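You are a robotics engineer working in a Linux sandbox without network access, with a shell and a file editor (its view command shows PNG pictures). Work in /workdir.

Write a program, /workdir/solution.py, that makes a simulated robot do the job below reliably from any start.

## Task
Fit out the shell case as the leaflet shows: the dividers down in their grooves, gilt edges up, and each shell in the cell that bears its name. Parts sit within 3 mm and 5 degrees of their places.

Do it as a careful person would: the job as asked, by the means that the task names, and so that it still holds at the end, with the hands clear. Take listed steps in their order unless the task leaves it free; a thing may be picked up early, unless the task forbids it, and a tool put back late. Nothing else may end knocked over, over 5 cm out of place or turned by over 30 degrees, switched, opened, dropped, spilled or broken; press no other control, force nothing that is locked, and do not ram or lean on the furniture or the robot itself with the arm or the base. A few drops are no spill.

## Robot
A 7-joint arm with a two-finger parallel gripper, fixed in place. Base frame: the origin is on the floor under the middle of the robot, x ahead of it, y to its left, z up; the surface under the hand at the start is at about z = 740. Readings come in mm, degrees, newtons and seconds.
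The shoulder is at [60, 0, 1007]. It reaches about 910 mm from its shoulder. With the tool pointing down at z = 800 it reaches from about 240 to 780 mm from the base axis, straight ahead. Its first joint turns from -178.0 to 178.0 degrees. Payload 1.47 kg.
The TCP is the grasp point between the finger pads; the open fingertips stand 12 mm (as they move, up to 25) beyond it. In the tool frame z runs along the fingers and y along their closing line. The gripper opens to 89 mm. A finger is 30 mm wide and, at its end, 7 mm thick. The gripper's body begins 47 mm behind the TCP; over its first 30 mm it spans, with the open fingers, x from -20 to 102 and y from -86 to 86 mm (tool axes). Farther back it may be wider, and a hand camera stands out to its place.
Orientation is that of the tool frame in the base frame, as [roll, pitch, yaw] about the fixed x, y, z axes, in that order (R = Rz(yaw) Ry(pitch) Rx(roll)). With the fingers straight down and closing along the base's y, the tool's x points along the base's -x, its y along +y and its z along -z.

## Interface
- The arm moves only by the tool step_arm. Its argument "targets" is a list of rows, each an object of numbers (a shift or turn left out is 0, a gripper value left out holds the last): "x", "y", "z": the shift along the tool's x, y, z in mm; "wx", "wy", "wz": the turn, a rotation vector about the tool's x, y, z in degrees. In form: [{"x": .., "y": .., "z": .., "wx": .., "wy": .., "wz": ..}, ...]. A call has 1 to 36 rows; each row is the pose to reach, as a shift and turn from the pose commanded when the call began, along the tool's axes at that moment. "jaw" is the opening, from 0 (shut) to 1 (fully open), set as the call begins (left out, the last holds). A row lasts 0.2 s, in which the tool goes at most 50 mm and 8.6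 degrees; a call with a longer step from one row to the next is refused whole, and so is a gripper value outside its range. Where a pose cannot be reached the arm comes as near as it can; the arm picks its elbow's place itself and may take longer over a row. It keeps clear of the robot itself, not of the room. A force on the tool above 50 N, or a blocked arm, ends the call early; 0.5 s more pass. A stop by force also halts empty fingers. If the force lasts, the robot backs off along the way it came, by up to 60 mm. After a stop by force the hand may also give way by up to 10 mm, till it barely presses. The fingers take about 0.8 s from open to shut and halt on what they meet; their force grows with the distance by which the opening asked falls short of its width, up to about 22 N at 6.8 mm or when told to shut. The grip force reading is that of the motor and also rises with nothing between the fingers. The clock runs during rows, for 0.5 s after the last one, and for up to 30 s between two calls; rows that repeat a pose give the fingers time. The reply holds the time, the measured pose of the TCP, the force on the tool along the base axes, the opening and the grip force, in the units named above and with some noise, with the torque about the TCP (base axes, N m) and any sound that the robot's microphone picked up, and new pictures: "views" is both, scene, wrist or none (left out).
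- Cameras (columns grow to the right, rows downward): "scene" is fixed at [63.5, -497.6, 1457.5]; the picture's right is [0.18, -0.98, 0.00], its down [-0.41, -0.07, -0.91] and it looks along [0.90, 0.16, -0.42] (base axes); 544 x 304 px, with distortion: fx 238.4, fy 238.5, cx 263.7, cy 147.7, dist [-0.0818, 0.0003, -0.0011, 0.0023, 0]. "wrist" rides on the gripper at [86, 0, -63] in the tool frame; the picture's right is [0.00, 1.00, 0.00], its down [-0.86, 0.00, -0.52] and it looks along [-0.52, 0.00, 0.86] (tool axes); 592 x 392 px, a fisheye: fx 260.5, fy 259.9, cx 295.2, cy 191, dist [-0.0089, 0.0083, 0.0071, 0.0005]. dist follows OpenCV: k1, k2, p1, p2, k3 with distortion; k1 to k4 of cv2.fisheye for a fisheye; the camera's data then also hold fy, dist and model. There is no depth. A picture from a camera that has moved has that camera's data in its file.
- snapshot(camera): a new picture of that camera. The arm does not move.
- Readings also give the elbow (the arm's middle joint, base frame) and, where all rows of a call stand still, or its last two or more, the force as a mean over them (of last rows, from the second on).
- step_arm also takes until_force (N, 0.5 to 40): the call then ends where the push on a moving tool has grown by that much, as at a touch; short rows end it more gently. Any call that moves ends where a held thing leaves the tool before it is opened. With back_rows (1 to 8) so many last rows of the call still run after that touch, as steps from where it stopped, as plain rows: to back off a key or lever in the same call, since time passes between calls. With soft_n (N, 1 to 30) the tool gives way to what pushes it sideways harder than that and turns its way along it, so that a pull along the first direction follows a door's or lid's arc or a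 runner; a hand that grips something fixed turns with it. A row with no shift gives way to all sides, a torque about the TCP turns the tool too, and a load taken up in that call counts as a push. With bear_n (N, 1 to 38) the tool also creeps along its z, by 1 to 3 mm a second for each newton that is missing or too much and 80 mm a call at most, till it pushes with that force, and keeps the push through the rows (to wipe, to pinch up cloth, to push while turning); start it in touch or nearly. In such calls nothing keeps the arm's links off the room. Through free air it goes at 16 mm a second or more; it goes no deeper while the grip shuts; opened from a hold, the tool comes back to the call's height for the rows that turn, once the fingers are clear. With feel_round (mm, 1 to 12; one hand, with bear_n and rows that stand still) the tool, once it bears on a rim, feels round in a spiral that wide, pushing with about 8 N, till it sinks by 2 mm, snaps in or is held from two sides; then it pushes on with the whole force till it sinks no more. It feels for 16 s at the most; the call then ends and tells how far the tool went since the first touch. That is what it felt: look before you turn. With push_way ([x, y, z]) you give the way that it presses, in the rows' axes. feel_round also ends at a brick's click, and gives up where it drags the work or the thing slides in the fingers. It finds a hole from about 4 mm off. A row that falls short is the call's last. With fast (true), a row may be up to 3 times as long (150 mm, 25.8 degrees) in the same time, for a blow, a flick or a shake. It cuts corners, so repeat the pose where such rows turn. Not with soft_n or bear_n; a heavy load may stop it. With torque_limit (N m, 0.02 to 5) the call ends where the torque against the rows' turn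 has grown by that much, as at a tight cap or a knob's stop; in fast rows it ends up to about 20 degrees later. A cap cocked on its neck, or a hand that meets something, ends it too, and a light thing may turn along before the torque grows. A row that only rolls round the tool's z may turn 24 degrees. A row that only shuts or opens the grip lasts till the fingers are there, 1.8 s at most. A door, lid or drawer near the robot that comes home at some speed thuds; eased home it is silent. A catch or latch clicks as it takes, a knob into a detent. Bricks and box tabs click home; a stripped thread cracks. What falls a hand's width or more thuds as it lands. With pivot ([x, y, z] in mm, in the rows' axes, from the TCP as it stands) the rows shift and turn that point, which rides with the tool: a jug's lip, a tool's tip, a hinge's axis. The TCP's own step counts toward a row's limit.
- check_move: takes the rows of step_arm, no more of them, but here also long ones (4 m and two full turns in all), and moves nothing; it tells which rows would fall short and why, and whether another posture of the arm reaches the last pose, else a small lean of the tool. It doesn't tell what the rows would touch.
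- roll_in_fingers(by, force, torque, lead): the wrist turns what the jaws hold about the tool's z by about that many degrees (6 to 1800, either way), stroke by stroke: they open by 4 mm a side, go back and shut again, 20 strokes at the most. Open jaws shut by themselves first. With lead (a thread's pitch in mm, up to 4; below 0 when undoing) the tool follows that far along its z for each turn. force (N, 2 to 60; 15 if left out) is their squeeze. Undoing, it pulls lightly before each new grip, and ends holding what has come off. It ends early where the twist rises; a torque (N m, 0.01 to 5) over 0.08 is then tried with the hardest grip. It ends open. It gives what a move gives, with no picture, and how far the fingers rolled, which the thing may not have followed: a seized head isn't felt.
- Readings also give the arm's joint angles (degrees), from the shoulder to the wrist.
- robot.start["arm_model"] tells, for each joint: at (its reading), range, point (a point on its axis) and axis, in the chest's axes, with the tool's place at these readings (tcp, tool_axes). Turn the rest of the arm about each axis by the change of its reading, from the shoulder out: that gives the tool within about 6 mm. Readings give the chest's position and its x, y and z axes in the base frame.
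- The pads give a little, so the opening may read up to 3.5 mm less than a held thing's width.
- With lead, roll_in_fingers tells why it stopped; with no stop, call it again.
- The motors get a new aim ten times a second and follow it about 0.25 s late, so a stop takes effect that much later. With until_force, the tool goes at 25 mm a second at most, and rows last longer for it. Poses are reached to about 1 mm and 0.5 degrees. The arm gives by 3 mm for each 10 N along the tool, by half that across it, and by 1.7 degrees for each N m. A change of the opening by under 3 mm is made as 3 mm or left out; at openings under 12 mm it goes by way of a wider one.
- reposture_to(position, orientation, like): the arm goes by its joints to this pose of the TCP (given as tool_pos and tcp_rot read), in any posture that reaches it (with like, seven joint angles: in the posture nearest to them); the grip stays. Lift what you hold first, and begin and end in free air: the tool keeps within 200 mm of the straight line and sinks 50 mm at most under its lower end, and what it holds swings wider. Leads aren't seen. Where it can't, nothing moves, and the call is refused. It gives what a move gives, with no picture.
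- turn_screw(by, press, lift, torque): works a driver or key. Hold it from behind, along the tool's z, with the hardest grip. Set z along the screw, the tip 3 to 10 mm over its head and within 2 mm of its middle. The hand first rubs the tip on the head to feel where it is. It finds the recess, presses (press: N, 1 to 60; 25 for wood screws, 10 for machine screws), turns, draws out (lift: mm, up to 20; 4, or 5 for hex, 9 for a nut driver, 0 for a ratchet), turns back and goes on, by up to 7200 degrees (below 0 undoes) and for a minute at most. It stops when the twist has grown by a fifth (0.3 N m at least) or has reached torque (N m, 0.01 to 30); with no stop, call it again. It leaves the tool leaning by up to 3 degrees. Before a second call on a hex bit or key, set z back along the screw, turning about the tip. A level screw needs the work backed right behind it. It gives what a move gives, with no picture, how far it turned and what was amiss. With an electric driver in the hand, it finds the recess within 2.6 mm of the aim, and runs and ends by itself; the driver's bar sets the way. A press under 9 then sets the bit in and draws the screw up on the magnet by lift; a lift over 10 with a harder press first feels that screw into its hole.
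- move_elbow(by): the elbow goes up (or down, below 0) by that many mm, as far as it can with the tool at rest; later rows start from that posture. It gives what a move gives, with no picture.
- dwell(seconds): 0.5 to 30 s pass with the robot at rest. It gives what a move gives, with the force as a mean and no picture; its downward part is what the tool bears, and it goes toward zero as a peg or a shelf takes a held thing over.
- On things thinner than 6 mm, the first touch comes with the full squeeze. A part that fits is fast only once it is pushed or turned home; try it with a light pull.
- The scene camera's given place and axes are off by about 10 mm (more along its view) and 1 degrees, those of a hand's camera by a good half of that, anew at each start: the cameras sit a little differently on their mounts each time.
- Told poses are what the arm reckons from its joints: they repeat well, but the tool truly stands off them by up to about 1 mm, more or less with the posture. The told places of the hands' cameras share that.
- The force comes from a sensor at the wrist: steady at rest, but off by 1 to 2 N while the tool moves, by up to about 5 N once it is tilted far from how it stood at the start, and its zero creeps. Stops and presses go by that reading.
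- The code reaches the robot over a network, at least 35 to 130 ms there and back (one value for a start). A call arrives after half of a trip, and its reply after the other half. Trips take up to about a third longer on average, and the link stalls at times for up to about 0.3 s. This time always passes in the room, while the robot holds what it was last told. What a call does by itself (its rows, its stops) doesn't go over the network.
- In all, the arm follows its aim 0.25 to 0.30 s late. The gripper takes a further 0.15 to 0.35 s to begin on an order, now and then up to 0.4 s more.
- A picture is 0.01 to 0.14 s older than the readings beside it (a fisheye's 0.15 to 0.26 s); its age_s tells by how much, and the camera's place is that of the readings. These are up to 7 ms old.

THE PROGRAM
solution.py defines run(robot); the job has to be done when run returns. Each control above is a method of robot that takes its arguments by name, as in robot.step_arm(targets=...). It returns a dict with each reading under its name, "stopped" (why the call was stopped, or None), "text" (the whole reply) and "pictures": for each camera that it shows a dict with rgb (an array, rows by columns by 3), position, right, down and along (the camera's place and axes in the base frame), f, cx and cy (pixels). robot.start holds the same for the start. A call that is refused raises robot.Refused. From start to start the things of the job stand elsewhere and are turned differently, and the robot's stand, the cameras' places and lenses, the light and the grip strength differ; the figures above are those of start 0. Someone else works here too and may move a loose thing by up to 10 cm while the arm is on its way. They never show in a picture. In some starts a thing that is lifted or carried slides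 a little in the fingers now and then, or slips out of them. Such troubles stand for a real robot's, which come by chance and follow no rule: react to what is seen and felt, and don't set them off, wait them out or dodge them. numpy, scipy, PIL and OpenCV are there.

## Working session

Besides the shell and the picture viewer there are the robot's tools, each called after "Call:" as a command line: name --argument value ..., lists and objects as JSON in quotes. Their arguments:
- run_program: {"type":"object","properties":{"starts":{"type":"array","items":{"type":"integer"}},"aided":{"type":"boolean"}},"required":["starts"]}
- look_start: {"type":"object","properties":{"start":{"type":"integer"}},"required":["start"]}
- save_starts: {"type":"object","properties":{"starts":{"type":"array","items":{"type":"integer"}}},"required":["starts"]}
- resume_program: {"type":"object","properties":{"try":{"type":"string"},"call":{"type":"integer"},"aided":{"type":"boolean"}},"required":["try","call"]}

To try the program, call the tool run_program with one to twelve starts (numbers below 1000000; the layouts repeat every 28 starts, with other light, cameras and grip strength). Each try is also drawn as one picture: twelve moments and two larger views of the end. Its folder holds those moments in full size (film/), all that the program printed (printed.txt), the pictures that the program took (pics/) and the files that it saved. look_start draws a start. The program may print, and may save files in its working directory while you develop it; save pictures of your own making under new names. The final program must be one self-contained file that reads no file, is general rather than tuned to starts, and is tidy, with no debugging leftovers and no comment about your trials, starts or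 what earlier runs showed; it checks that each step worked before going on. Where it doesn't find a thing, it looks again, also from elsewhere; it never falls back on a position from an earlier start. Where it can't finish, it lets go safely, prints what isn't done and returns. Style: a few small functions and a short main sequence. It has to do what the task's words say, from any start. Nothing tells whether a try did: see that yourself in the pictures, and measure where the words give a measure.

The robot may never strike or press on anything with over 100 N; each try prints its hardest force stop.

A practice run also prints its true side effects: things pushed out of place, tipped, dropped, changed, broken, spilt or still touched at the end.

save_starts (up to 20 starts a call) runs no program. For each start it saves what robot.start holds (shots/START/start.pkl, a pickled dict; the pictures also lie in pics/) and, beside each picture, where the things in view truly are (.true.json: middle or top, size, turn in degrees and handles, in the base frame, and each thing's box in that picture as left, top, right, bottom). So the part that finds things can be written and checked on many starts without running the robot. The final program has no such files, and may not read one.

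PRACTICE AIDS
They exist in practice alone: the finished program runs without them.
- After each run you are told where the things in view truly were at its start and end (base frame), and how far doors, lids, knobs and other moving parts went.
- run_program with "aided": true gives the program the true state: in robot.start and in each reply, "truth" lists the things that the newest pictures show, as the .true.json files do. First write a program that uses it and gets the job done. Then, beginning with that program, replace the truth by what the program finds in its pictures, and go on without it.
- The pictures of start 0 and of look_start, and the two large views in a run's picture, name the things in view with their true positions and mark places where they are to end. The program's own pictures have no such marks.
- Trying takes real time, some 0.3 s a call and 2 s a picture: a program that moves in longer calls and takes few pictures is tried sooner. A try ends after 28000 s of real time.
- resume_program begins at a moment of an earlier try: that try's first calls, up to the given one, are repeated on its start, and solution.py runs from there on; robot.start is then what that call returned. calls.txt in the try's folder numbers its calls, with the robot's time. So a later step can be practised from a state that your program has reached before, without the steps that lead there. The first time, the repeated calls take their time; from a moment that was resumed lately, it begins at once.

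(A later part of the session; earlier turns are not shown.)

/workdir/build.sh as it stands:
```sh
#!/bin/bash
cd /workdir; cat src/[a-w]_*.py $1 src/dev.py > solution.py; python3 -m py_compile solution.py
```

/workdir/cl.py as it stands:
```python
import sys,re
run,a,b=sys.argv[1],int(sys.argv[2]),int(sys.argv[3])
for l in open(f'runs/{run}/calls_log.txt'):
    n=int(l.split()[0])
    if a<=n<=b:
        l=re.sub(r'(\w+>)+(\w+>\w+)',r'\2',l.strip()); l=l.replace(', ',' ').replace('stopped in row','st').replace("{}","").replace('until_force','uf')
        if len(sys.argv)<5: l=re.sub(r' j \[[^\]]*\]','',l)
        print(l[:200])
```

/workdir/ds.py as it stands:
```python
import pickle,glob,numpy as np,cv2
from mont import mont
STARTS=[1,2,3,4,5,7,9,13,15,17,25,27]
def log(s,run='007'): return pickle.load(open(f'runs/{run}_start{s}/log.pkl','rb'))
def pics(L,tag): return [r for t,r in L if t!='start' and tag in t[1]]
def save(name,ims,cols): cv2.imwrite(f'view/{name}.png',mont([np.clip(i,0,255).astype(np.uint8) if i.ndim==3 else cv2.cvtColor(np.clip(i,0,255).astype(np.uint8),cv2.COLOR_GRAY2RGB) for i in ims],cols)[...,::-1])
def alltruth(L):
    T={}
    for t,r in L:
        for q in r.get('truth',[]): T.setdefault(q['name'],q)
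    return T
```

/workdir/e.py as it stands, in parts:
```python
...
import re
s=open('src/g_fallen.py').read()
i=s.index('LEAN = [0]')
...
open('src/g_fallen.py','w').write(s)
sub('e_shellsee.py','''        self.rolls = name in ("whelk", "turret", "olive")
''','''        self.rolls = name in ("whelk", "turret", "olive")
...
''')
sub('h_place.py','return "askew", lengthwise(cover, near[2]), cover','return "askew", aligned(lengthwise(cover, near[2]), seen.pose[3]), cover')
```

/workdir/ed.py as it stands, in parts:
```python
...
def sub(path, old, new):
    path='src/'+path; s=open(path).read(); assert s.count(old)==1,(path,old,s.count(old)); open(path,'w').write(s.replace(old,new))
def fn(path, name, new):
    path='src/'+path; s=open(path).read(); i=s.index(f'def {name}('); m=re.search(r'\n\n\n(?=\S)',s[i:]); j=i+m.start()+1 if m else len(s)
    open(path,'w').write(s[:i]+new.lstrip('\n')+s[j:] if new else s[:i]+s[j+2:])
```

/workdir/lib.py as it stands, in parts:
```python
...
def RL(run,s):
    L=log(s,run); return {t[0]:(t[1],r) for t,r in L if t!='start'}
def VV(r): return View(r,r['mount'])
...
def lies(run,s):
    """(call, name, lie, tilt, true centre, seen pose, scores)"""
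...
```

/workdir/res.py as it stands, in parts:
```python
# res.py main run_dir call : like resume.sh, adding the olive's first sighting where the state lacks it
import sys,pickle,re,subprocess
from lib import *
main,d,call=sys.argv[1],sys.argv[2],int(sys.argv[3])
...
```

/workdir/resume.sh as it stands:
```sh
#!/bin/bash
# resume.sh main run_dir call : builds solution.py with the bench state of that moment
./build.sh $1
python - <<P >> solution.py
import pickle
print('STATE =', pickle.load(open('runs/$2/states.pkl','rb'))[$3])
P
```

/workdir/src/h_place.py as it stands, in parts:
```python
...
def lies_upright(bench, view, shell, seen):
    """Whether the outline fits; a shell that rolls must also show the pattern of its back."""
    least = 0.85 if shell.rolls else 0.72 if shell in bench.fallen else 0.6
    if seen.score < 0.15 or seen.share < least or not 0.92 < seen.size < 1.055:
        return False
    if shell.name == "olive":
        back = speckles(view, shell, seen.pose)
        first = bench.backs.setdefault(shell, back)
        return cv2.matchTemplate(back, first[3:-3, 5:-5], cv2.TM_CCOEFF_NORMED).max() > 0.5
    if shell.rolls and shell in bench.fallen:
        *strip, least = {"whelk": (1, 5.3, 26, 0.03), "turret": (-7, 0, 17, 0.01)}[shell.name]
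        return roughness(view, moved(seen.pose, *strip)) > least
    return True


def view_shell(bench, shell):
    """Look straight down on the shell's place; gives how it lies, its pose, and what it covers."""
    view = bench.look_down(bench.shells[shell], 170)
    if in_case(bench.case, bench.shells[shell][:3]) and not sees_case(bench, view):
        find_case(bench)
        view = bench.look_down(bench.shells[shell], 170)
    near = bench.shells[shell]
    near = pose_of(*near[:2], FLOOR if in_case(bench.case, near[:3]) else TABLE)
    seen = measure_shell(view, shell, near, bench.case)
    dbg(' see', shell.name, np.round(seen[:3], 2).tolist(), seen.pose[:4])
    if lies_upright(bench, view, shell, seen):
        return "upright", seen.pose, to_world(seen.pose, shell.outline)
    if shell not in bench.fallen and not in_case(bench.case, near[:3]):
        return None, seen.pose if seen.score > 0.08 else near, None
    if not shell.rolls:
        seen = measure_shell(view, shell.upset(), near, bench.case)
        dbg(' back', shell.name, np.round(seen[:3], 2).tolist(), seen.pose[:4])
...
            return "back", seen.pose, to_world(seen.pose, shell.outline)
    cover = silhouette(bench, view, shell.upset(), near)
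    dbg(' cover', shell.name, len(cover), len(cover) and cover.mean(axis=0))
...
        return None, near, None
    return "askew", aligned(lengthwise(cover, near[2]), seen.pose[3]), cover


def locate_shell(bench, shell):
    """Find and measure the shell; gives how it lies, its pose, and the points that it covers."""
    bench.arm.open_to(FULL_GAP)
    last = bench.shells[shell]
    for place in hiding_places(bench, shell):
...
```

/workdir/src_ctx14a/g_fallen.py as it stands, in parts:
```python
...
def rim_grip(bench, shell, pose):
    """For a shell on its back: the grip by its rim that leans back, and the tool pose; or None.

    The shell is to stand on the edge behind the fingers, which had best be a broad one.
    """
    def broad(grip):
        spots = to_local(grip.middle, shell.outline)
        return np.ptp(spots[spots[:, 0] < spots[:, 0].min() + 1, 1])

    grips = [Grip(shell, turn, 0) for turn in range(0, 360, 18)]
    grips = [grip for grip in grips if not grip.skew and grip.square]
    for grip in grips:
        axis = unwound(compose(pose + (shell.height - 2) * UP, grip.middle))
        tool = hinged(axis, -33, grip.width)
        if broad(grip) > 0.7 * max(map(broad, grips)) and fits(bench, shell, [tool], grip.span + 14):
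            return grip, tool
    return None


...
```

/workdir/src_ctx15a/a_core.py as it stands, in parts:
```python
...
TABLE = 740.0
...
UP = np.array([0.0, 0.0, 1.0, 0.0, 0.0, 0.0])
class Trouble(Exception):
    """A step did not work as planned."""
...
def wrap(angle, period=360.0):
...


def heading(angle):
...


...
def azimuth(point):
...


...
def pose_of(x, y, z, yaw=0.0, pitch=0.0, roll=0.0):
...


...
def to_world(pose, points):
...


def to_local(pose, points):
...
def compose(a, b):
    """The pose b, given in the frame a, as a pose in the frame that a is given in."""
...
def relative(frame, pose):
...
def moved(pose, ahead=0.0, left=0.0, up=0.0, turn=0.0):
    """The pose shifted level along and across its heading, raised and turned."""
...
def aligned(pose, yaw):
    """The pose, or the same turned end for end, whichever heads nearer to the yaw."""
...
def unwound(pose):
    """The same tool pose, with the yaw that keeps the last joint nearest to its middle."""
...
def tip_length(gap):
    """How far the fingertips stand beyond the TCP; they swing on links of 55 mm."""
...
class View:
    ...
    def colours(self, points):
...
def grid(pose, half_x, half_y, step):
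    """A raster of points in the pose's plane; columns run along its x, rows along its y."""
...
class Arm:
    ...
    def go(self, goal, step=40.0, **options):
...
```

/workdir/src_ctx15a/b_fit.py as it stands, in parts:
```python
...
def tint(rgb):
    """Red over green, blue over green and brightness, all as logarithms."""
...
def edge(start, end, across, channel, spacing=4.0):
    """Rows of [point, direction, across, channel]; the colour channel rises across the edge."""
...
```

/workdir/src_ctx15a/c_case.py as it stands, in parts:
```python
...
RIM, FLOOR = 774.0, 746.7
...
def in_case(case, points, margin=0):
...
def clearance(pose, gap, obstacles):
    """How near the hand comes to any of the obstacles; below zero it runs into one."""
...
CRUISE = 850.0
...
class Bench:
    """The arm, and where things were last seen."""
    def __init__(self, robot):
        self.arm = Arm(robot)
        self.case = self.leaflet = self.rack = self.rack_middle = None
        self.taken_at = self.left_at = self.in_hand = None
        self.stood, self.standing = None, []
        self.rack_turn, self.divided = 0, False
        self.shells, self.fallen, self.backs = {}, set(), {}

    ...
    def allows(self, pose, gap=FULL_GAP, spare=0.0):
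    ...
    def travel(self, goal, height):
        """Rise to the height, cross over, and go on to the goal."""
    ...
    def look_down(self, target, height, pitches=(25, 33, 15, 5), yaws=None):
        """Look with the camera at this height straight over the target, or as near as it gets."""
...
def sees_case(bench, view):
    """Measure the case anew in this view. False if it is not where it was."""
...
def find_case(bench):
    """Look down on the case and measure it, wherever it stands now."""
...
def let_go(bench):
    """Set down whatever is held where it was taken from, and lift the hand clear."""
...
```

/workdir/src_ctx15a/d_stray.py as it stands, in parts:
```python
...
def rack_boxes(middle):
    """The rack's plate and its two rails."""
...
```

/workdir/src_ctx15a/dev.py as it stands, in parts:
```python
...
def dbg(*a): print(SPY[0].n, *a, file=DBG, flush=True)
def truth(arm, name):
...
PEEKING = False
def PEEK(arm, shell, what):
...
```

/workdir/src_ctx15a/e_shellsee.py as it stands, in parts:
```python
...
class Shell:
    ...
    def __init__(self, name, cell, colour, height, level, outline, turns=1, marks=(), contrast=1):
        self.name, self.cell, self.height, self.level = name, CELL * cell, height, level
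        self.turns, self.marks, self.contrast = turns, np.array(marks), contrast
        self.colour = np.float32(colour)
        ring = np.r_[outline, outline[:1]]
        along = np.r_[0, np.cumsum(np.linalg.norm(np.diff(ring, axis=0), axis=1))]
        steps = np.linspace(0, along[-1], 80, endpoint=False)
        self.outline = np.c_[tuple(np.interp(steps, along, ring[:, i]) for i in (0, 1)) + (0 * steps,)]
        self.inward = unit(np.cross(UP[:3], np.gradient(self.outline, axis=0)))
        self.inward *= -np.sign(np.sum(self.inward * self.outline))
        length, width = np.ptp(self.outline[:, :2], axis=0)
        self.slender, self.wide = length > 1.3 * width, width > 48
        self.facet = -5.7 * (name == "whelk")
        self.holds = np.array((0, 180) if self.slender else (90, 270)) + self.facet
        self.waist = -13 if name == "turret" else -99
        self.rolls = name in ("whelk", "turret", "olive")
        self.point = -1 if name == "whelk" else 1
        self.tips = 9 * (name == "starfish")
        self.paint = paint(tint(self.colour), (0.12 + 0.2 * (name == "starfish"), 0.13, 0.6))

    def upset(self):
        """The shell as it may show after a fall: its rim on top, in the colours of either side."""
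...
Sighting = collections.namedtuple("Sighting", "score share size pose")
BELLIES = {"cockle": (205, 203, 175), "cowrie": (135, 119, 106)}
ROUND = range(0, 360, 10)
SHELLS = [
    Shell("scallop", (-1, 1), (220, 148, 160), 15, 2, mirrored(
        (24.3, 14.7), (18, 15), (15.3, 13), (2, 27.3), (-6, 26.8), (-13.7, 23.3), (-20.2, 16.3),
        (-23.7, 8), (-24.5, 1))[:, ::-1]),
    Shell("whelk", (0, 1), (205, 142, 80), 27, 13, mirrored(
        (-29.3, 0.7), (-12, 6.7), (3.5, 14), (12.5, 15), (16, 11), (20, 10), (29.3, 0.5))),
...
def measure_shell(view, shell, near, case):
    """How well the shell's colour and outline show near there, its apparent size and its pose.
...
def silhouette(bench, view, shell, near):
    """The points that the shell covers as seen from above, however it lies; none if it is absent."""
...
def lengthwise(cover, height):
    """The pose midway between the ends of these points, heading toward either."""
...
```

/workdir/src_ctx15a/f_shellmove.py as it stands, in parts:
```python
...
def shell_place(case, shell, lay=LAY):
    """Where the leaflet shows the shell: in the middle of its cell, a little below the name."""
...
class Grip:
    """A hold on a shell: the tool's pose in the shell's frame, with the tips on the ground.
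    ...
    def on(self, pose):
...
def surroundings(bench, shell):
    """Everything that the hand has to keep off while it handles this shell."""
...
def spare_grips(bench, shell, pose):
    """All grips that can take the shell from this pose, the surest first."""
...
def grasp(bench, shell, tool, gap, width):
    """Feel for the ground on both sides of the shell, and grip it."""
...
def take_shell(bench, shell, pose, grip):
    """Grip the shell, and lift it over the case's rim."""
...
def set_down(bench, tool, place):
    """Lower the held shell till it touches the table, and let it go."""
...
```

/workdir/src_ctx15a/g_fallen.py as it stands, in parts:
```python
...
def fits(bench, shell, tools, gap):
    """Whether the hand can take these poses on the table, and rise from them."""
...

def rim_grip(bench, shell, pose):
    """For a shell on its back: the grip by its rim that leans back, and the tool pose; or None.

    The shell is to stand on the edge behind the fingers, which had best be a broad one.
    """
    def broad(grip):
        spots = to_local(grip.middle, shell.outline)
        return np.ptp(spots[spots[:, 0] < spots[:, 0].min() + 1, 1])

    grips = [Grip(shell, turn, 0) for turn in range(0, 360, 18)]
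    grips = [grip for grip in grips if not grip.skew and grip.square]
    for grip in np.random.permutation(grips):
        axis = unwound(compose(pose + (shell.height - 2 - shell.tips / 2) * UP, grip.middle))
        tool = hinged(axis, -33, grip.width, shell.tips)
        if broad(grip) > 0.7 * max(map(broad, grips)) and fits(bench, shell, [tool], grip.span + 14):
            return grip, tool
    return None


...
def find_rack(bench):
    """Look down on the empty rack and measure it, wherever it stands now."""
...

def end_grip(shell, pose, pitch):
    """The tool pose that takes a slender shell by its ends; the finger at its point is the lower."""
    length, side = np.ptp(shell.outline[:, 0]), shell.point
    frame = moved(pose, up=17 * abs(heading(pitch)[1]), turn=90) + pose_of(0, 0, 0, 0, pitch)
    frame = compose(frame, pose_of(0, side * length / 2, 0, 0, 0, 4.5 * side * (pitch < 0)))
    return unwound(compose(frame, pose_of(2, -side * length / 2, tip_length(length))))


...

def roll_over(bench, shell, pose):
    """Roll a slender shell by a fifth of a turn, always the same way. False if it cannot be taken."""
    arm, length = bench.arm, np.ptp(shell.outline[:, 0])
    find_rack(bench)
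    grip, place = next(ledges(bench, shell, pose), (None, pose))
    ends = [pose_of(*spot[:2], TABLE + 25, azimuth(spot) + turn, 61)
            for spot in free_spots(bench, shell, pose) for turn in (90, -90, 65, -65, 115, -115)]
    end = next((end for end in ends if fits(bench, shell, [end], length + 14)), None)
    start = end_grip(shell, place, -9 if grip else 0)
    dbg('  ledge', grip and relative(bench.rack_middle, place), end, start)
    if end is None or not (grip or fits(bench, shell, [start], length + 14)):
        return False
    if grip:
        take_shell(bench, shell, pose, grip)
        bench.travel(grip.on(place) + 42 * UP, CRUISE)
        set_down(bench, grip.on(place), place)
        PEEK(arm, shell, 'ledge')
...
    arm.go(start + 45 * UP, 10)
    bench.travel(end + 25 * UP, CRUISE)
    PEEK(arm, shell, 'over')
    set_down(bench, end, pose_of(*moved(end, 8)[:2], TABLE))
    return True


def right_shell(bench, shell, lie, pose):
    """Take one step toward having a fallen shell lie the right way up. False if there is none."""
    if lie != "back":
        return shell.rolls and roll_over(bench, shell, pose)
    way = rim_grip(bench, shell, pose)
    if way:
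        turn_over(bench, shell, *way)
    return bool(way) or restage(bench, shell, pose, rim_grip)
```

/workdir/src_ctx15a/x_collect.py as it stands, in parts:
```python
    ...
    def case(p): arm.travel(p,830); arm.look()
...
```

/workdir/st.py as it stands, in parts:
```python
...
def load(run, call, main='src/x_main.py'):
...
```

```bash
cd /workdir && sed -n '/DROP starfish/,/RESULT starfish/p' runs/071_start6/dbg.txt | grep -v -E "spot|cover" | cut -c1-150 | head -22; python cl.py 071_start6 1255 1275 | cut -c1-200; sed -n '/DROP scallop/,/RESULT scallop/p' runs/071_start0/dbg.txt | cut -c1-150 | head -32
```

```text
1241 DROP starfish out cell [ 1. -1.] off [97.7 14.3] z -1 yaw -89 tilt 157
1241 TROUBLE dropped
1246  see starfish [0.0, 0.74, 0.3] [555.  129.9 746.7 396.9]
1246  back starfish [0.0, 0.45, 0.42] [560.7 118.9 746.7 178.9]
1258  see starfish [0.68, 0.7, 1.07] [547.5  29.6 740.  467.5]
1258  back starfish [0.66, 0.71, 1.0] [547.3  29.6 740.  251.5]
1258 LIE starfish back (157, [546.0, 29.0, 746.0])
1268 LOST 2137.4 turn_over>close_on>open_to [ 547.    27.1  769.1 -109.1  -32.8   -0.3] gap 40.9
1268 TROUBLE the fingers did not get the starfish
1275  see starfish [0.66, 0.61, 1.06] [539.6  27.8 740.  475.9]
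1275  back starfish [0.63, 0.64, 0.99] [540.   27.8 740.  619.9]
1275 LIE starfish back (157, [539.0, 27.0, 746.0])
1285 TROUBLE the fingers did not get the starfish
1291  see starfish [0.67, 0.64, 1.06] [533.9  27.  740.  481.5]
1291  back starfish [0.64, 0.65, 0.99] [534.1  26.8 740.  265.5]
1291 LIE starfish back (157, [533.0, 26.0, 746.0])
1301 LOST 2200.4 turn_over>close_on>open_to [534.7  24.5 768.4 -94.5 -33.1   0.1] gap 43.1
1301 TROUBLE the fingers did not get the starfish
1302 RESULT starfish FAILED the fingers did not get the starfish (157, array([185.7, -67.6]), -68)
1255 2113.3 look_from>look [534.9 184.6 886.1 21.0 14.9 -0.1] e [0.0 0.0 -0.6 -0.2] F [-0.3 -0.3 -0.6] [0.07 -0.06 -0.01] g 88.8 0.1 
1256 2115.5 look_from>travel [479.8 27.6 850.3 3.8 15.0 0.2] e [-0.6 -0.0 0.3 0.0] F [-0.4 -0.2 -0.6] [0.04 -0.06 -0.02] g 88.8 0.1 
1257 2116.3 look_from>travel [480.5 28.2 826.3 3.8 14.9 0.1] e [0.1 0.6 -0.6 0.0] F [-0.6 -0.3 -0.4] [0.06 -0.09 -0.01] g 88.8 0.1 
1258 2117.4 look_from>look [480.4 28.3 826.6 3.9 15.0 0.1] e [-0.0 0.5 -0.1 0.1] F [-0.6 -0.2 -0.6] [0.06 -0.11 -0.01] g 88.8 0.1 
1259 2118.7 look_from>travel [479.9 27.8 849.9 3.9 14.9 0.1] e [-0.5 0.0 -0.1 0.1] F [-0.4 -0.2 -0.7] [0.03 -0.07 -0.03] g 88.8 0.0 
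1260 2120.4 look_from>travel [534.3 184.8 886.6 21.4 14.9 -0.2] e [-0.2 -0.0 -0.3 0.1] F [-0.1 -0.6 -0.6] [0.1 -0.04 0.0] g 88.8 0.0 
1261 2121.4 look_from>look [534.2 184.8 886.5 21.3 15.0 -0.1] e [-0.3 -0.0 -0.3 -0.0] F [-0.2 -0.3 -0.8] [0.07 -0.05 -0.01] g 88.8 0.1 
1262 2123.2 turn_over>open_to [534.2 184.8 886.5 21.3 15.0 -0.1] e [-0.3 -0.0 -0.3 -0.0] F [-0.2 -0.5 -0.6] [0.08 -0.05 -0.01] g 66.1 0.0 {'jaw': 0.7450349258003759}
1263 2127.8 turn_over>travel [544.7 47.2 854.6 -91.6 -26.7 0.1] e [-0.3 -0.7 -0.2 -0.0] F [-0.2 -0.3 -0.3] [0.07 -0.03 -0.05] g 66.1 0.0 
1264 2129.1 turn_over>travel [546.5 26.6 849.9 -108.3 -33.1 0.1] e [-0.0 -0.7 -0.1 0.2] F [0.0 -0.3 -0.7] [0.1 -0.04 -0.04] g 66.1 0.1 
1265 2130.1 turn_over>travel [546.7 27.1 805.8 -108.2 -33.1 0.1] e [0.2 -0.2 0.4 0.3] F [-0.1 -0.5 -0.7] [0.13 -0.05 -0.03] g 66.1 0.1 
1266 2133.2 turn_over>feel_down [546.4 27.2 770.3 -108.7 -33.0 0.1] e [-0.1 -0.1 -0.1 -0.2] F [0.1 -0.4 -0.8] [0.13 -0.03 -0.01] g 66.1 0.0 {'uf': 3.0}
1267 2134.6 turn_over>feel_down [546.3 27.1 765.4 -108.7 -33.0 0.1] e [-0.2 -0.2 -0.0 -0.2] F [0.0 -0.4 -0.6] [0.11 -0.02 -0.01] g 66.1 0.1 {'uf': 3.0}
1268 2137.4 close_on>open_to [547.0 27.1 769.1 -109.1 -32.8 -0.3] e [0.5 -0.2 3.7 -0.6] F [0.0 -0.4 0.6] [0.12 0.0 -0.02] g 40.9 2.9 {'jaw': 0.48660795950824093} st 2: the held thing left the tool; th
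1269 2139.1 let_go>withdraw [546.9 27.2 817.4 -109.1 -32.8 -0.3] e [0.4 -0.1 3.4 -0.6] F [0.0 -0.3 -0.9] [0.11 -0.02 -0.02] g 43.7 0.0 
1270 2140.9 locate_shell>open_to [547.1 27.1 817.3 -109.1 -32.8 -0.3] e [0.4 -0.2 -0.1 -0.4] F [0.0 -0.3 -0.8] [0.1 -0.02 -0.03] g 88.8 0.0 {'jaw': 1.0}
1271 2141.7 look_from>travel [546.7 27.1 850.2 -109.0 -32.8 -0.3] e [0.0 -0.2 0.2 -0.3] F [0.1 -0.4 -0.6] [0.1 -0.01 -0.01] g 88.8 0.1 
1272 2146.4 look_from>travel [484.4 26.2 850.5 -1.9 12.8 -0.2] e [0.6 0.6 0.5 -0.0] F [0.0 0.1 -0.7] [0.0 -0.02 -0.03] g 88.8 0.1 
1273 2147.3 look_from>travel [481.2 25.7 849.4 3.3 15.2 -0.1] e [0.5 0.1 -0.6 -0.2] F [-0.5 -0.2 -0.6] [0.06 -0.07 -0.01] g 88.8 0.1 
1274 2148.1 look_from>travel [480.6 25.8 826.8 3.3 14.9 0.0] e [-0.1 0.2 -0.1 -0.2] F [-0.6 -0.1 -0.8] [0.04 -0.09 -0.03] g 88.8 0.1 
1275 2149.2 look_from>look [480.6 25.8 826.9 3.3 15.0 0.0] e [-0.1 0.2 0.0 -0.1] F [-0.2 -0.2 -0.8] [0.05 -0.06 -0.01] g 88.8 0.1 
1235 DROP scallop in cell [1. 1.] off [-18.4  -0.2] z 19 yaw 119 tilt 119
1235 TROUBLE dropped
1240  see scallop [0.0, 0.33, 0.88] [376.  200.8 746.7 218.7]
1240  back scallop [0.0, 0.38, 0.83] [372.8 206.2 746.7 310.7]
1240  cover scallop 0 0
1245   spot scallop 0.32 [372.5 260.1]
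1248  see scallop [0.28, 0.37, 1.13] [373.2 269.2 746.7 495.7]
1248  back scallop [0.28, 0.45, 0.99] [376.  271.7 746.7  89.8]
1248  cover scallop 1620 [374.6 259.5 758.7]
1248 LIE scallop askew (119, [375.0, 261.0, 766.0])
1258   snatch scallop tips 31 short -0.1 gap 48 least 6 got 15.3 True [ 0.2 -0.5  0.8]
1270  see scallop [0.28, 0.99, 1.07] [359.1 425.5 740.   48. ]
1270  back scallop [0.27, 0.99, 0.98] [359.1 425.2 740.  408.1]
1270 LIE scallop back (167, [359.0, 426.0, 747.0])
1282   took scallop pitch 0 w 54.4 open 64.5 gap 55.2 ground -0.3 [0.6, 0.1, 3.2]
1284 TILT small scallop shell [359.0, 494.0, 795.0] 23.0 168
1296  see scallop [0.11, 0.99, 1.05] [359.8 519.4 740.  257.6]
1296  back scallop [0.11, 0.99, 0.96] [359.9 519.1 740.  257.7]
1296  cover scallop 0 0
1305   spot scallop 0.1 [358. 518.]
1305   spot scallop 0.1 [358. 518.]
1323   spot scallop 0.1 [358. 518.]
1326  see scallop [0.12, 0.96, 1.05] [359.7 519.5 740.  257.6]
1326  back scallop [0.12, 0.98, 0.96] [359.7 519.1 740.  257.6]
1326  cover scallop 0 0
1326   spot scallop 0.05 [ 514. -112.]
1332  see scallop [0.01, 0.34, 0.99] [ 503.4 -125.6  740.   377.8]
1332  back scallop [0.01, 0.32, 0.89] [ 513.9 -136.1  740.   242.6]
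1332  cover scallop 0 0
1332   spot scallop 0.1 [358. 518.]
1338  see scallop [0.11, 0.98, 1.05] [360.1 519.4 740.  257.6]
1338  back scallop [0.11, 0.99, 0.96] [360.  519.1 740.  257.6]
```

```bash
cd /workdir && sed -n '/DROP turret/,/RESULT turret/p' runs/071_start2/dbg.txt | grep -v -E "spot|cover|TILT| see " | cut -c1-170 | head -52; sed -n '/DROP whelk/,/RESULT whelk/p' runs/071_start2/dbg.txt | grep -v -E "spot|cover|TILT| see " | cut -c1-170 | head -52
```

```text
282 DROP turret in cell [-1.  0.] off [21.8 18.1] z 19 yaw 40 tilt 81
282 TROUBLE dropped
297 LIE turret askew (81, [686.0, 135.0, 766.0])
307   snatch turret tips 30 short -0.4 gap 32 least 2 got 1.5 False [-0.3  0.  -0.3]
314 LIE turret askew (81, [686.0, 135.0, 766.0])
318   rake turret 0 [17.6 14.6] room -0.5 h 23.0 way 18.1
325   rake turret 1 [ 0.  14.6] room -1.0 h 1.7 way 15.1
332 LIE turret askew (69, [686.0, 138.0, 765.0])
343   snatch turret tips 1 short -0.3 gap 23 least 5 got 20.4 True [-0.5 -0.1 -0.2]
360 LIE turret askew (90, [600.0, -67.0, 746.0])
363   rack 0.67 [-2.  2.  0.  0. -0.  0.]
365   rack 0.75 [ 2. -2.  0.  0. -0.  0.]
369   ledge [  0.  -74.5   0.  -90.   -0.    0. ] [ 600.9 -144.9  765.    75.    61.     0. ] [597.1 407.6 766.1  18.1  -9.    4.5]
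376   took turret pitch 0 w 17.4 open 30.4 gap 17.7 ground -0.1 [-0.7, 0.1, 0.2]
391   took turret pitch -9 w 63.0 open 77.0 gap 63.2 ground -0.8 [-0.4, 0.3, 1.9]
406 LIE turret askew (171, [604.0, -138.0, 746.0])
411   rack 0.63 [-2. -2.  0.  0. -0.  0.]
413   rack 0.71 [ 2.  1.  0.  0. -0.  0.]
417   ledge [  0.  -74.5   0.  -90.   -0.    0. ] [ 586.2 -191.5  765.  -110.    61.     0. ] [597.4 406.6 766.1  18.1  -9.    4.5]
424   took turret pitch 0 w 17.4 open 30.4 gap 17.2 ground -0.1 [-0.3, 0.1, -0.1]
440   took turret pitch -9 w 63.0 open 77.0 gap 62.4 ground -0.6 [0.1, 1.2, 1.6]
456 LIE turret askew (134, [581.0, -198.0, 746.0])
459   rack 0.69 [-2.  2.  0.  0. -0.  0.]
461   rack 0.69 [ 2. -1.  0.  0. -0.  0.]
465   ledge [  0.  -74.5   0.  -90.   -0.    0. ] [ 600.9 -144.9  765.    75.    61.     0. ] [597.1 407.6 766.1  18.1  -9.    4.5]
472   took turret pitch 0 w 17.4 open 30.4 gap 18.9 ground -0.0 [0.2, -0.4, 0.5]
487   took turret pitch -9 w 63.0 open 77.0 gap 61.5 ground -0.5 [0.4, 1.0, 2.0]
490 LOST 812.1 right_shell>roll_over>travel [598.6 122.6 848.5  47.1  26.9   2.1] gap 54.1
490 TROUBLE the arm stopped on its way: stopped in row 9: the held thing left the tool; the commanded pose is now the measured one
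528 LIE turret askew (90, [387.0, -120.0, 746.0])
531   rack 0.69 [-2. -2.  0.  0. -0.  0.]
533   rack 0.71 [ 2.  2.  0.  0. -0.  0.]
537   ledge [  0.  -74.5   0.  -90.   -0.    0. ] [ 446.4 -103.5  765.    75.    61.     0. ] [597.1 407.6 766.1  18.1  -9.    4.5]
544   took turret pitch 0 w 17.4 open 30.4 gap 17.7 ground -0.1 [-0.2, -0.4, 0.5]
560   took turret pitch -9 w 63.0 open 77.0 gap 61.5 ground -0.3 [-0.3, 0.5, 2.1]
563 LOST 925.9 right_shell>roll_over>travel [491.7  54.3 849.7  57.2  39.3   1.3] gap 54.1
563 TROUBLE the arm stopped on its way: stopped in row 12: the held thing left the tool; the commanded pose is now the measured one
582 LIE turret askew (90, [452.0, 21.0, 746.0])
585   rack 0.69 [-2. -2.  0.  0. -0.  0.]
590   rack 0.71 [ 2.  1.  0.  0. -0.  0.]
594   ledge [  0.  -74.5   0.  -90.   -0.    0. ] [ 523.6 -124.2  765.    50.    61.     0. ] [597.4 406.6 766.1  18.1  -9.    4.5]
602   took turret pitch 0 w 17.4 open 30.4 gap 17.7 ground -0.1 [0.4, 2.0, 2.0]
619   took turret pitch -9 w 63.0 open 77.0 gap 62.4 ground -0.2 [0.6, 0.5, -0.1]
636 LIE turret askew (171, [530.0, -118.0, 746.0])
641   rack 0.66 [-2.  2.  0.  0. -0.  0.]
643   rack 0.68 [ 2. -1.  0.  0. -0.  0.]
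647   ledge [  0.  -74.5   0.  -90.   -0.    0. ] [ 548.6 -177.9  765.  -110.    61.     0. ] [597.1 407.6 766.1  18.1  -9.    4.5]
655   took turret pitch 0 w 17.4 open 30.4 gap 17.2 ground -0.2 [0.2, 0.3, -0.1]
670 LOST 1109.6 grasp>close_on>open_to [597.3 408.2 767.3  18.3  -8.9   4.8] gap 54.7
670 TROUBLE the fingers did not get the turret
671 RESULT turret FAILED the fingers did not get the turret (152, array([  65.4, -196.1]), 98)
1591 DROP whelk out cell [1. 1.] off [ 14.7 142.6] z 3 yaw -95 tilt 90
1591 TROUBLE dropped
1608 LIE whelk askew (90, [568.0, -83.0, 750.0])
1611   rack 0.67 [-2.  2.  0.  0. -0.  0.]
1613   rack 0.71 [ 2.  0.  0.  0. -0.  0.]
1617   ledge None [ 600.9 -144.9  765.    75.    61.     0. ] [ 564.6  -81.4  761.4 -170.3    0.     0. ]
1628   snatch whelk tips -5 short 0.4 gap 45 least 15 got 30.8 True [ 0.7  0.4 -0.2]
1641 LIE whelk askew (90, [604.0, -150.0, 750.0])
1644   rack 0.65 [-2. -2.  0.  0. -0.  0.]
1649   rack 0.74 [ 2.  1.  0.  0. -0.  0.]
1653   ledge None [ 548.6 -177.9  765.    70.    61.     0. ] [ 600.2 -149.7  761.4 -155.4    0.     0. ]
1661 LOST 2787.3 grasp>close_on>open_to [ 603.7 -148.8  770.  -155.4   -0.4    1. ] gap 44.9
1661   took whelk pitch 0 w 58.5 open 72.5 gap 44.9 ground 0.0 [-1.0, 2.8, 7.5]
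1662 LOST 2788.5 place_shell>right_shell>roll_over [ 599.1 -151.2  787.8 -155.3    0.4   -0.1] gap 49.6
1662 TROUBLE the arm stopped on its way: stopped in row 3: the held thing left the tool; the commanded pose is now the measured one
1668 LIE whelk askew (90, [609.0, -157.0, 750.0])
1671   rack 0.66 [-2.  2.  0.  0. -0.  0.]
1673   rack 0.68 [ 2. -1.  0.  0. -0.  0.]
1677   ledge None [ 548.6 -177.9  765.    70.    61.     0. ] [ 605.4 -156.7  761.4 -160.5    0.     0. ]
1685 LOST 2831.7 grasp>close_on>open_to [ 607.6 -156.9  765.4 -160.2   -0.     0.6] gap 51.2
1685 TROUBLE the fingers did not get the whelk
1686 LOST 2832.7 attempt>let_go>withdraw [ 607.5 -157.   791.3 -160.2    0.2    0.4] gap 44.0
1691 LIE whelk askew (90, [613.0, -162.0, 750.0])
1694   rack 0.66 [-2. -2.  0.  0. -0.  0.]
1696   rack 0.67 [ 2.  2.  0.  0. -0.  0.]
1700   ledge None [611.5 -97.2 765.   80.   61.    0. ] [ 609.1 -160.7  761.4 -164.4    0.     0. ]
1708 LOST 2875.6 grasp>close_on>open_to [ 609.6 -160.8  764.4 -164.6   -0.5    0.2] gap 52.4
1708 TROUBLE the fingers did not get the whelk
1709 LOST 2876.4 attempt>let_go>withdraw [ 608.6 -162.1  783.1 -164.6   -0.2    0.1] gap 44.9
1709 RESULT whelk FAILED the fingers did not get the whelk (90, array([ 62.9, 237.6]), -93)
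```

```bash
cd /workdir && cat > t.py <<'E'
from lib import *
import pickle,re
S={s.name:s for s in SHELLS}
class B: pass
ims=[]
for run,ss in (('071',(0,6,10,13,3)),('061',(0,6,10,11,12,13))):
  for s in ss:
    L=RL(run,s); ST=pickle.load(open(f'runs/{run}_start{s}/states.pkl','rb')); n=0; seen_n={}
    for k,name,lie,tilt,c,seen,sc in lies(run,s):
        if tilt>150 and name in('scallop','starfish') and c[2]<749:
            v=VV(L[k][1]); p=pose_of(*seen); 
            if name=='scallop':
                col=v.colours(grid(p+12*UP,12,12,1)).reshape(-1,3); print(run,s,k,np.median(col,0),tint(np.median(col,0)))
                continue
            b=B(); st=ST[k]; b.case=np.array(st['case']); b.rack_middle=np.array(st['rack_middle']); b.shells={S[q]:np.array(x) for q,x in st['shells'].items()}
            m=measure_shell(v,S[name].upset(),p,b.case)
            cover=silhouette(b,v,S[name].upset(),p)
            w=[np.ptp(to_local(moved(m.pose,turn=t),cover)[:,1]) for t in range(0,360,72)]
            best=moved(m.pose,turn=72*np.argmax(w))
            ty=[q for q in L[k][1]['truth'] if 'starfish' in q['name']][0]
            print(run,s,k,np.array(np.roll(w,-np.argmax(w))),round(wrap(best[3])),ty['yaw'], to_local(best,c)[:2])
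            im=np.clip(v.colours(grid(best+12*UP,40,40,0.4)),0,255).astype(np.uint8)[::-1].copy(); cv2.putText(im,f'{run}/{s}/{k}',(3,13),0,0.45,(255,255,255)); ims.append(im)
save('star',ims[:20],5)
E
python t.py
```

```text
071 0 801 [54.38 49.   51.24 51.76 49.99] 146 147.0 [ 4.24 -0.19]
071 0 817 [54.99 48.01 50.23 49.01 47.74] -145 141.0 [ 2.26 -2.66]
071 0 832 [55.58 49.41 51.83 50.   48.69] -146 140.0 [ 2.19 -2.76]
071 0 1187 [232.43 202.21 206.02] [0.13 0.02 5.42]
071 0 1270 [237.11 199.45 202.57] [0.16 0.01 5.41]
071 6 306 [234.1  197.42 201.75] [0.16 0.02 5.4 ]
071 6 331 [234.19 198.78 202.  ] [0.16 0.02 5.41]
071 6 1258 [54.99 49.95 51.   50.88 50.8 ] -37 -178.0 [-0.7  -1.26]
071 6 1275 [54.18 48.69 50.   50.57 49.41] -28 -170.0 [-0.48 -1.1 ]
071 6 1291 [54.18 48.69 49.   50.57 47.79] -22 -164.0 [-0.74 -1.24]
071 10 1166 [55.56 50.59 50.   51.88 50.6 ] 59 -81.0 [-1.45 -1.57]
071 10 1182 [54.77 49.41 50.57 50.01 49.  ] 0 -75.0 [ 2.42 -3.63]
071 10 1210 [54.99 49.99 49.93 50.   49.  ] 180 107.0 [ 2.66 -1.23]
071 10 1226 [54.41 49.41 49.93 50.   49.  ] -169 117.0 [ 2.39 -1.87]
071 13 975 [55.02 49.   52.19 51.76 50.58] 154 -65.0 [-0.1   2.51]
061 0 996 [54.07 49.19 50.94 50.29 48.01] 105 178.0 [2.73 2.43]
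061 0 1011 [54.18 48.69 49.   50.58 48.6 ] 97 170.0 [2.82 2.38]
061 0 1026 [53.   49.64 51.25 50.22 49.  ] 90 163.0 [2.45 2.45]
061 6 1132 [55.02 50.   52.19 51.75 51.39] -36 -36.0 [3.98 0.06]
061 6 1154 [54.99 49.95 51.   50.88 50.8 ] 59 -82.0 [-0.14 -1.53]
061 10 434 [234.21 203.42 204.86] [0.13 0.01 5.42]
061 10 458 [230.2  194.62 197.94] [0.16 0.02 5.39]
061 10 1071 [54.41 48.69 51.   49.62 49.41] 180 39.0 [-0.03 -0.58]
061 10 1094 [55.8  48.69 51.01 50.87 49.41] 179 38.0 [ 0.03 -0.92]
061 10 1115 [55.8  48.69 51.   50.88 49.41] -172 46.0 [-0.03 -0.18]
061 10 1136 [55.8  49.64 51.   50.88 49.99] -154 65.0 [-0.01 -0.73]
061 12 797 [218.07 173.37 178.86] [0.22 0.03 5.3 ]
061 12 820 [226.83 197.99 201.26] [0.13 0.02 5.4 ]
061 12 828 [232.67 200.87 205.29] [0.14 0.02 5.41]
061 12 836 [228.33 198.43 201.85] [0.13 0.02 5.4 ]
061 13 1058 [55.33 51.   52.5  52.57 52.42] 120 -167.0 [3.03 3.42]
061 13 1074 [53.   48.05 50.44 51.02 48.05] 129 -157.0 [2.79 3.37]
061 13 1090 [54.   49.   50.44 51.83 48.05] 137 -150.0 [2.31 3.09]
061 13 1814 [234.76 202.24 207.87] [0.14 0.03 5.42]
```

View /workdir/view/star.png

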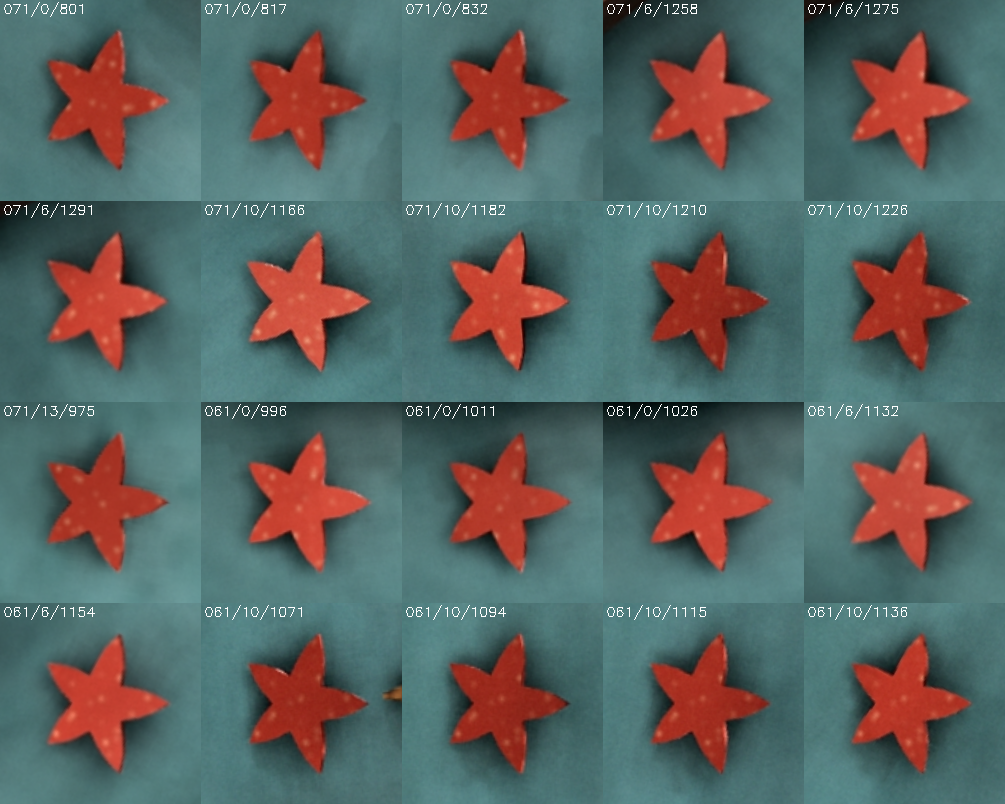

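```bash
cd /workdir && python - <<'E'
from ed import *
s=open('src/g_fallen.py').read()
o=open('src_ctx14a/g_fallen.py').read()
import re
def getfn(src,name):
    i=src.index(f'def {name}('); j=src.find('\n\n\n',i); return src[i:j+1]
fn('g_fallen.py','turn_over',getfn(o,'turn_over'))
fn('g_fallen.py','rim_grip',getfn(o,'rim_grip').replace('''    grips = [Grip(shell, turn, 0) for turn in range(0, 360, 18)]
''','''    grips = [Grip(shell, turn, 0) for turn in range(0, 360, 360 if shell.name == "starfish" else 18)]
''').replace('for grip in grips:\n','for grip in np.random.permutation(grips):\n'))
sub('e_shellsee.py','''        self.tips = 9 * (name == "starfish")
''','')
sub('e_shellsee.py','BELLIES = {','BELLIES = {"scallop": (232, 199, 203), ')
fn('h_place.py','view_shell','''def view_shell(bench, shell):
    """Look straight down on the shell's place; gives how it lies, its pose, and what it covers.

    A starfish on its back lies at a slant; its pose then heads along the raised arm.
    """
    view = bench.look_down(bench.shells[shell], 170)
    if in_case(bench.case, bench.shells[shell][:3]) and not sees_case(bench, view):
        find_case(bench)
        view = bench.look_down(bench.shells[shell], 170)
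    near = bench.shells[shell]
    near = pose_of(*near[:2], FLOOR if in_case(bench.case, near[:3]) else TABLE)
    seen = measure_shell(view, shell, near, bench.case)
    dbg(' see', shell.name, np.round(seen[:3], 2).tolist(), seen.pose[:4])
    if lies_upright(bench, view, shell, seen):
        return "upright", seen.pose, to_world(seen.pose, shell.outline)
    if shell not in bench.fallen and not in_case(bench.case, near[:3]):
        return None, seen.pose if seen.score > 0.08 else near, None
    cover = silhouette(bench, view, shell.upset(), near)
    dbg(' cover', shell.name, len(cover), len(cover) and cover.mean(axis=0))
    if not shell.rolls:
        seen = measure_shell(view, shell.upset(), near, bench.case)
        dbg(' back', shell.name, np.round(seen[:3], 2).tolist(), seen.pose[:4])
        if seen.score > 0.15 and seen.share > 0.6 and 0.93 < seen.size < 1.09:
            poses = [moved(seen.pose, turn=72 * arm) for arm in range(shell.turns if shell.wide else 1)]
            pose = max(poses, key=lambda pose: len(cover) and np.ptp(to_local(pose, cover)[:, 1]))
            return "back", pose, to_world(pose, shell.outline)
    if not 350 < len(cover) < 3200:
        return None, near, None
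    return "askew", aligned(lengthwise(cover, near[2]), seen.pose[3]), cover
''')
sub('h_place.py','''    least = 0.85 if shell.rolls else 0.72 if shell in bench.fallen else 0.6
''','''    least = 0.85 if shell.rolls else 0.72 + 0.08 * shell.wide if shell in bench.fallen else 0.6
''')
fn('g_fallen.py','end_grip','''def end_grip(shell, pose, side, lean):
    """The tool pose that takes a slender shell by its ends, with the thick one on this side.

    With a lean, the fingers lean back, and the one at the point reaches deeper.
    """
    length = np.ptp(shell.outline[:, 0])
    frame = moved(pose, up=13 * heading(lean)[1], turn=90 * side * shell.point)
    frame = compose(frame, pose_of(0, side * length / 2, 0, 0, -lean, 0.65 * side * lean))
    return unwound(compose(frame, pose_of(-2 if lean else 5, -side * length / 2, tip_length(length))))
''')
fn('g_fallen.py','ledges','''def roll_plans(bench, shell, pose):
    """Ways to get hold of the shell's ends: a first grip and where it lays the shell, the tool pose.

    A point that lies on the table cannot be gripped, so it is first laid over the rack's edge.
    """
    gap, rack = np.ptp(shell.outline[:, 0]) + 14, bench.rack_middle
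    around = surroundings(bench, shell)[:-1] + rack_boxes(rack)[1:]
    grips = [grip for grip in spare_grips(bench, shell, pose) if grip.skew < 9] * shell.rolls
    for side, grip, along, end in itertools.product((1, -1), grips, (0, -20, 20, -40, 40), (1, -1)):
        place = moved(rack, along, end * (113 - gap / 2), turn=90 * end * shell.point)
        start = end_grip(shell, place, side, 7)
        if all(clearance(tool, width, around) > 1 and bench.allows(tool + up * UP, width)
               for tool, width in ((start, gap), (grip.on(place), grip.width + 8)) for up in (0, 50)):
            yield grip, place, start
    for side in (1, -1):
        if fits(bench, shell, [end_grip(shell, pose, side, 0)], gap):
            yield None, pose, end_grip(shell, pose, side, 0)
''')
fn('g_fallen.py','roll_over','''def roll_over(bench, shell, pose):
    """Roll a slender shell by a fifth of a turn, held by its ends. False if it cannot be taken."""
    arm, length = bench.arm, np.ptp(shell.outline[:, 0])
    find_rack(bench)
    grip, place, start = next(roll_plans(bench, shell, pose), [None] * 3)
    ends = (pose_of(*spot[:2], TABLE + 25, azimuth(spot) + turn, 63)
            for spot in free_spots(bench, shell, pose) for turn in (90, -90, 65, -65, 115, -115))
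    end = next((end for end in ends if fits(bench, shell, [end], length + 14)), None)
    dbg('  ledge', grip and relative(bench.rack_middle, place), end, start)
    if start is None or end is None:
        return False
    if grip:
        take_shell(bench, shell, pose, grip)
        bench.travel(grip.on(place) + 42 * UP, CRUISE)
        set_down(bench, grip.on(place), place)
        PEEK(arm, shell, 'ledge')
    grasp(bench, shell, start, length + 14, length)
    arm.go(start + 45 * UP, 10)
    bench.travel(end + 25 * UP, CRUISE)
    PEEK(arm, shell, 'over')
    set_down(bench, end, pose_of(*moved(end, 8)[:2], TABLE))
    return True
''')
sub('g_fallen.py','return shell.rolls and roll_over','return shell.slender and roll_over')
E
cat > src/x_shell.py <<'E'


def attempt(bench, step, *arguments, tries=3):
    for left in reversed(range(tries)):
        try:
            return step(bench, *arguments)
        except Exception as trouble:
            dbg('TROUBLE', trouble if isinstance(trouble, Trouble) else 'CRASH ' + traceback.format_exc())
            let_go(bench)
            if not left or 'does not stay' in str(trouble):
                raise Trouble(trouble) from None

MOVES = 14
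def run(robot):
    global PEEKING; PEEKING = True
    bench = Bench(robot); arm = bench.arm
    shell = next(s for s in SHELLS if s.name == STATE['todo'])
    try:
        attempt(bench, place_shell, shell, tries=4); ok = 'ok'
    except Trouble as e: ok = 'FAILED ' + str(e)
    t = truth(arm, shell.name)
    dbg('RESULT', shell.name, ok, t and (t['tilt'], relative(shell_place(bench.case, shell), pose_of(*t['centre'], t['yaw']))[:2], round(wrap(t['yaw'] - bench.case[3]))))
E
python res.py src/x_shell.py 071_start6 1258 "st['todo']='starfish'"
```

```text
(no output)
```

Call:
resume_program --try "071_start6" --call 1258 --aided true

```text
start 6: the program ran to its end; ended at 2315 s after 117 calls; force stops 0; side effects: none; picture: runs/072_start6/film.png
truly, at the start (base frame, mm): shell case middle [596.0, 209.0, 757.0], turned -89.0 degrees; long divider middle [503.0, 546.0, 760.0], turned 8.0 degrees; long divider middle [509.0, 498.0, 760.0], turned 8.0 degrees; short divider middle [516.0, 451.0, 760.0], turned 8.0 degrees; short divider middle [523.0, 403.0, 760.0], turned 8.0 degrees; small scallop shell middle [746.0, -13.0, 747.0], turned 5.0 degrees; small whelk shell middle [493.0, -15.0, 753.0], turned -108.0 degrees; small cockle shell middle [642.0, 0.0, 750.0], turned 114.0 degrees; small cowrie shell middle [547.0, -190.0, 750.0], turned -142.0 degrees; small red starfish middle [769.0, 229.0, 747.0], turned 125.0 degrees; small moon snail shell middle [590.0, -109.0, 750.0], turned -139.0 degrees; small turret shell middle [566.0, -18.0, 749.0], turned 78.0 degrees; small urchin shell middle [413.0, -128.0, 751.0], turned 166.0 degrees; small olive shell middle [670.0, -238.0, 750.0], turned -139.0 degrees; divider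 block middle [513.0, 474.0, 747.0], turned 8.0 degrees
truly, at the end (base frame, mm): shell case middle [597.0, 209.0, 757.0], turned -89.0 degrees; long divider middle [631.0, 210.0, 760.0], turned 91.0 degrees; long divider middle [562.0, 209.0, 760.0], turned 91.0 degrees; short divider middle [598.0, 169.0, 760.0], turned 1.0 degrees; short divider middle [596.0, 250.0, 760.0], turned -179.0 degrees; small scallop shell middle [660.0, 291.0, 753.0], turned -86.0 degrees; small whelk shell middle [663.0, 210.0, 759.0], turned -90.0 degrees; small cockle shell middle [642.0, 0.0, 750.0], turned 114.0 degrees; small cowrie shell middle [589.0, 289.0, 756.0], turned -91.0 degrees; small red starfish middle [593.0, 210.0, 753.0], turned -88.0 degrees; small moon snail shell middle [590.0, -109.0, 750.0], turned -139.0 degrees; small turret shell middle [521.0, 289.0, 755.0], turned -90.0 degrees; small urchin shell middle [401.0, 105.0, 751.0], turned -47.0 degrees; small olive shell middle [670.0, -238.0, 750.0], turned -139.0 degrees; divider block middle [513.0, 473.0, 747.0], turned 8.0 degrees; shell case leaflet middle [933.0, 129.0, 873.0], turned -90.0 degrees
```

```bash
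cd /workdir && grep -v -E "spot|cover| see |TILT" runs/072*/dbg.txt | cut -c1-170 | head -52
```

```text
7  back starfish [0.6, 0.71, 1.0] [546.9  29.5 740.  251.6]
7 LIE starfish back (157, [546.0, 29.0, 746.0])
19   took starfish pitch 0 w 52.3 open 62.3 gap 54.0 ground 0.6 [-0.5, -0.4, -0.2]
30  back starfish [0.8, 0.74, 0.99] [538.3 -42.1 740.  161.4]
30 LIE starfish back (157, [537.0, -40.0, 746.0])
47   stand [-0.   0.1  1.4  0.3  0.2 -0.3] 54.0
49   wall [-2.9 -0.3 -0.3] [-0.6 -1.1 -0.8]
51   peek opened ([537.0, 57.0, 747.0], 0) 56.3
53   peek swung ([537.0, 57.0, 747.0], 0) 56.3
54 TROUBLE the fingers did not get the starfish
60 LIE starfish upright (0, [537.0, 57.0, 747.0])
72   took starfish pitch 0 w 52.3 open 62.3 gap 54.0 ground 0.4 [-0.5, -0.4, -0.1]
83 LIE starfish upright (0, [461.0, 3.0, 747.0])
90   took starfish pitch 0 w 49.7 open 59.7 gap 50.1 ground 0.3 [-0.4, 0.1, -0.6]
97   laid drop 19.7 met 0.2 [-0.3, -0.1, -0.2] 50.1
105 LIE starfish upright (0, [594.0, 211.0, 753.0])
105 OFF starfish [-1.5  2.1] 2.5
109   draw turn 90 gap 40.7 49.7 h 6.1 [0.1 0.3 0.3] 40.3 0
110   unload 1.4 1.1
117 LIE starfish upright (0, [593.0, 210.0, 753.0])
117 OFF starfish [-0.3  0.7] 0.3
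117 RESULT starfish ok (0, array([1.5, 0.8]), 1)
```

```bash
cd /workdir && grep "LIE cowrie" runs/071_start3/dbg.txt | head -4; python res.py src/x_shell.py 071_start2 1608 "st['todo']='whelk'"
```

```text
1192 LIE cowrie upright (0, [366.0, -133.0, 750.0])
1219 LIE cowrie askew (98, [377.0, -27.0, 763.0])
1241 LIE cowrie askew (117, [525.0, -129.0, 752.0])
1266 LIE cowrie askew (117, [490.0, -196.0, 752.0])
```

Call:
resume_program --try "071_start2" --call 1608 --aided true

```text
start 2: the program ran to its end; ended at 2999 s after 185 calls; force stops 0; side effects: none; picture: runs/073_start2/film.png
truly, at the start (base frame, mm): shell case middle [625.0, 142.0, 757.0], turned -170.0 degrees; long divider middle [548.0, 547.0, 760.0], turned 18.0 degrees; long divider middle [562.0, 501.0, 760.0], turned 18.0 degrees; short divider middle [577.0, 455.0, 760.0], turned 18.0 degrees; short divider middle [592.0, 410.0, 760.0], turned 18.0 degrees; small scallop shell middle [311.0, 7.0, 747.0], turned -125.0 degrees; small whelk shell middle [485.0, -270.0, 753.0], turned 30.0 degrees; small cockle shell middle [538.0, -41.0, 750.0], turned 31.0 degrees; small cowrie shell middle [351.0, 102.0, 750.0], turned 43.0 degrees; small red starfish middle [699.0, -137.0, 747.0], turned 157.0 degrees; small moon snail shell middle [717.0, -44.0, 750.0], turned -50.0 degrees; small turret shell middle [571.0, -154.0, 749.0], turned 20.0 degrees; small urchin shell middle [377.0, -206.0, 751.0], turned -112.0 degrees; small olive shell middle [422.0, 161.0, 750.0], turned 124.0 degrees
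truly, at the end (base frame, mm): shell case middle [625.0, 142.0, 757.0], turned -170.0 degrees; long divider middle [631.0, 109.0, 760.0], turned 10.0 degrees; long divider middle [619.0, 176.0, 760.0], turned 10.0 degrees; short divider middle [585.0, 135.0, 760.0], turned 100.0 degrees; short divider middle [665.0, 149.0, 760.0], turned 100.0 degrees; small scallop shell middle [647.0, 85.0, 753.0], turned -161.0 degrees; small whelk shell middle [523.0, -124.0, 753.0], turned -171.0 degrees; small cockle shell middle [538.0, -41.0, 750.0], turned 31.0 degrees; small cowrie shell middle [704.0, 160.0, 756.0], turned -168.0 degrees; small red starfish middle [625.0, 145.0, 753.0], turned -169.0 degrees; small moon snail shell middle [620.0, 59.0, 756.0], turned 173.0 degrees; small turret shell middle [603.0, 370.0, 750.0], turned -72.0 degrees; small urchin shell middle [611.0, 213.0, 757.0], turned -170.0 degrees; small olive shell middle [532.0, 200.0, 756.0], turned -169.0 degrees; teal mug middle [894.0, -336.0, 786.0], turned -110.0 degrees
```

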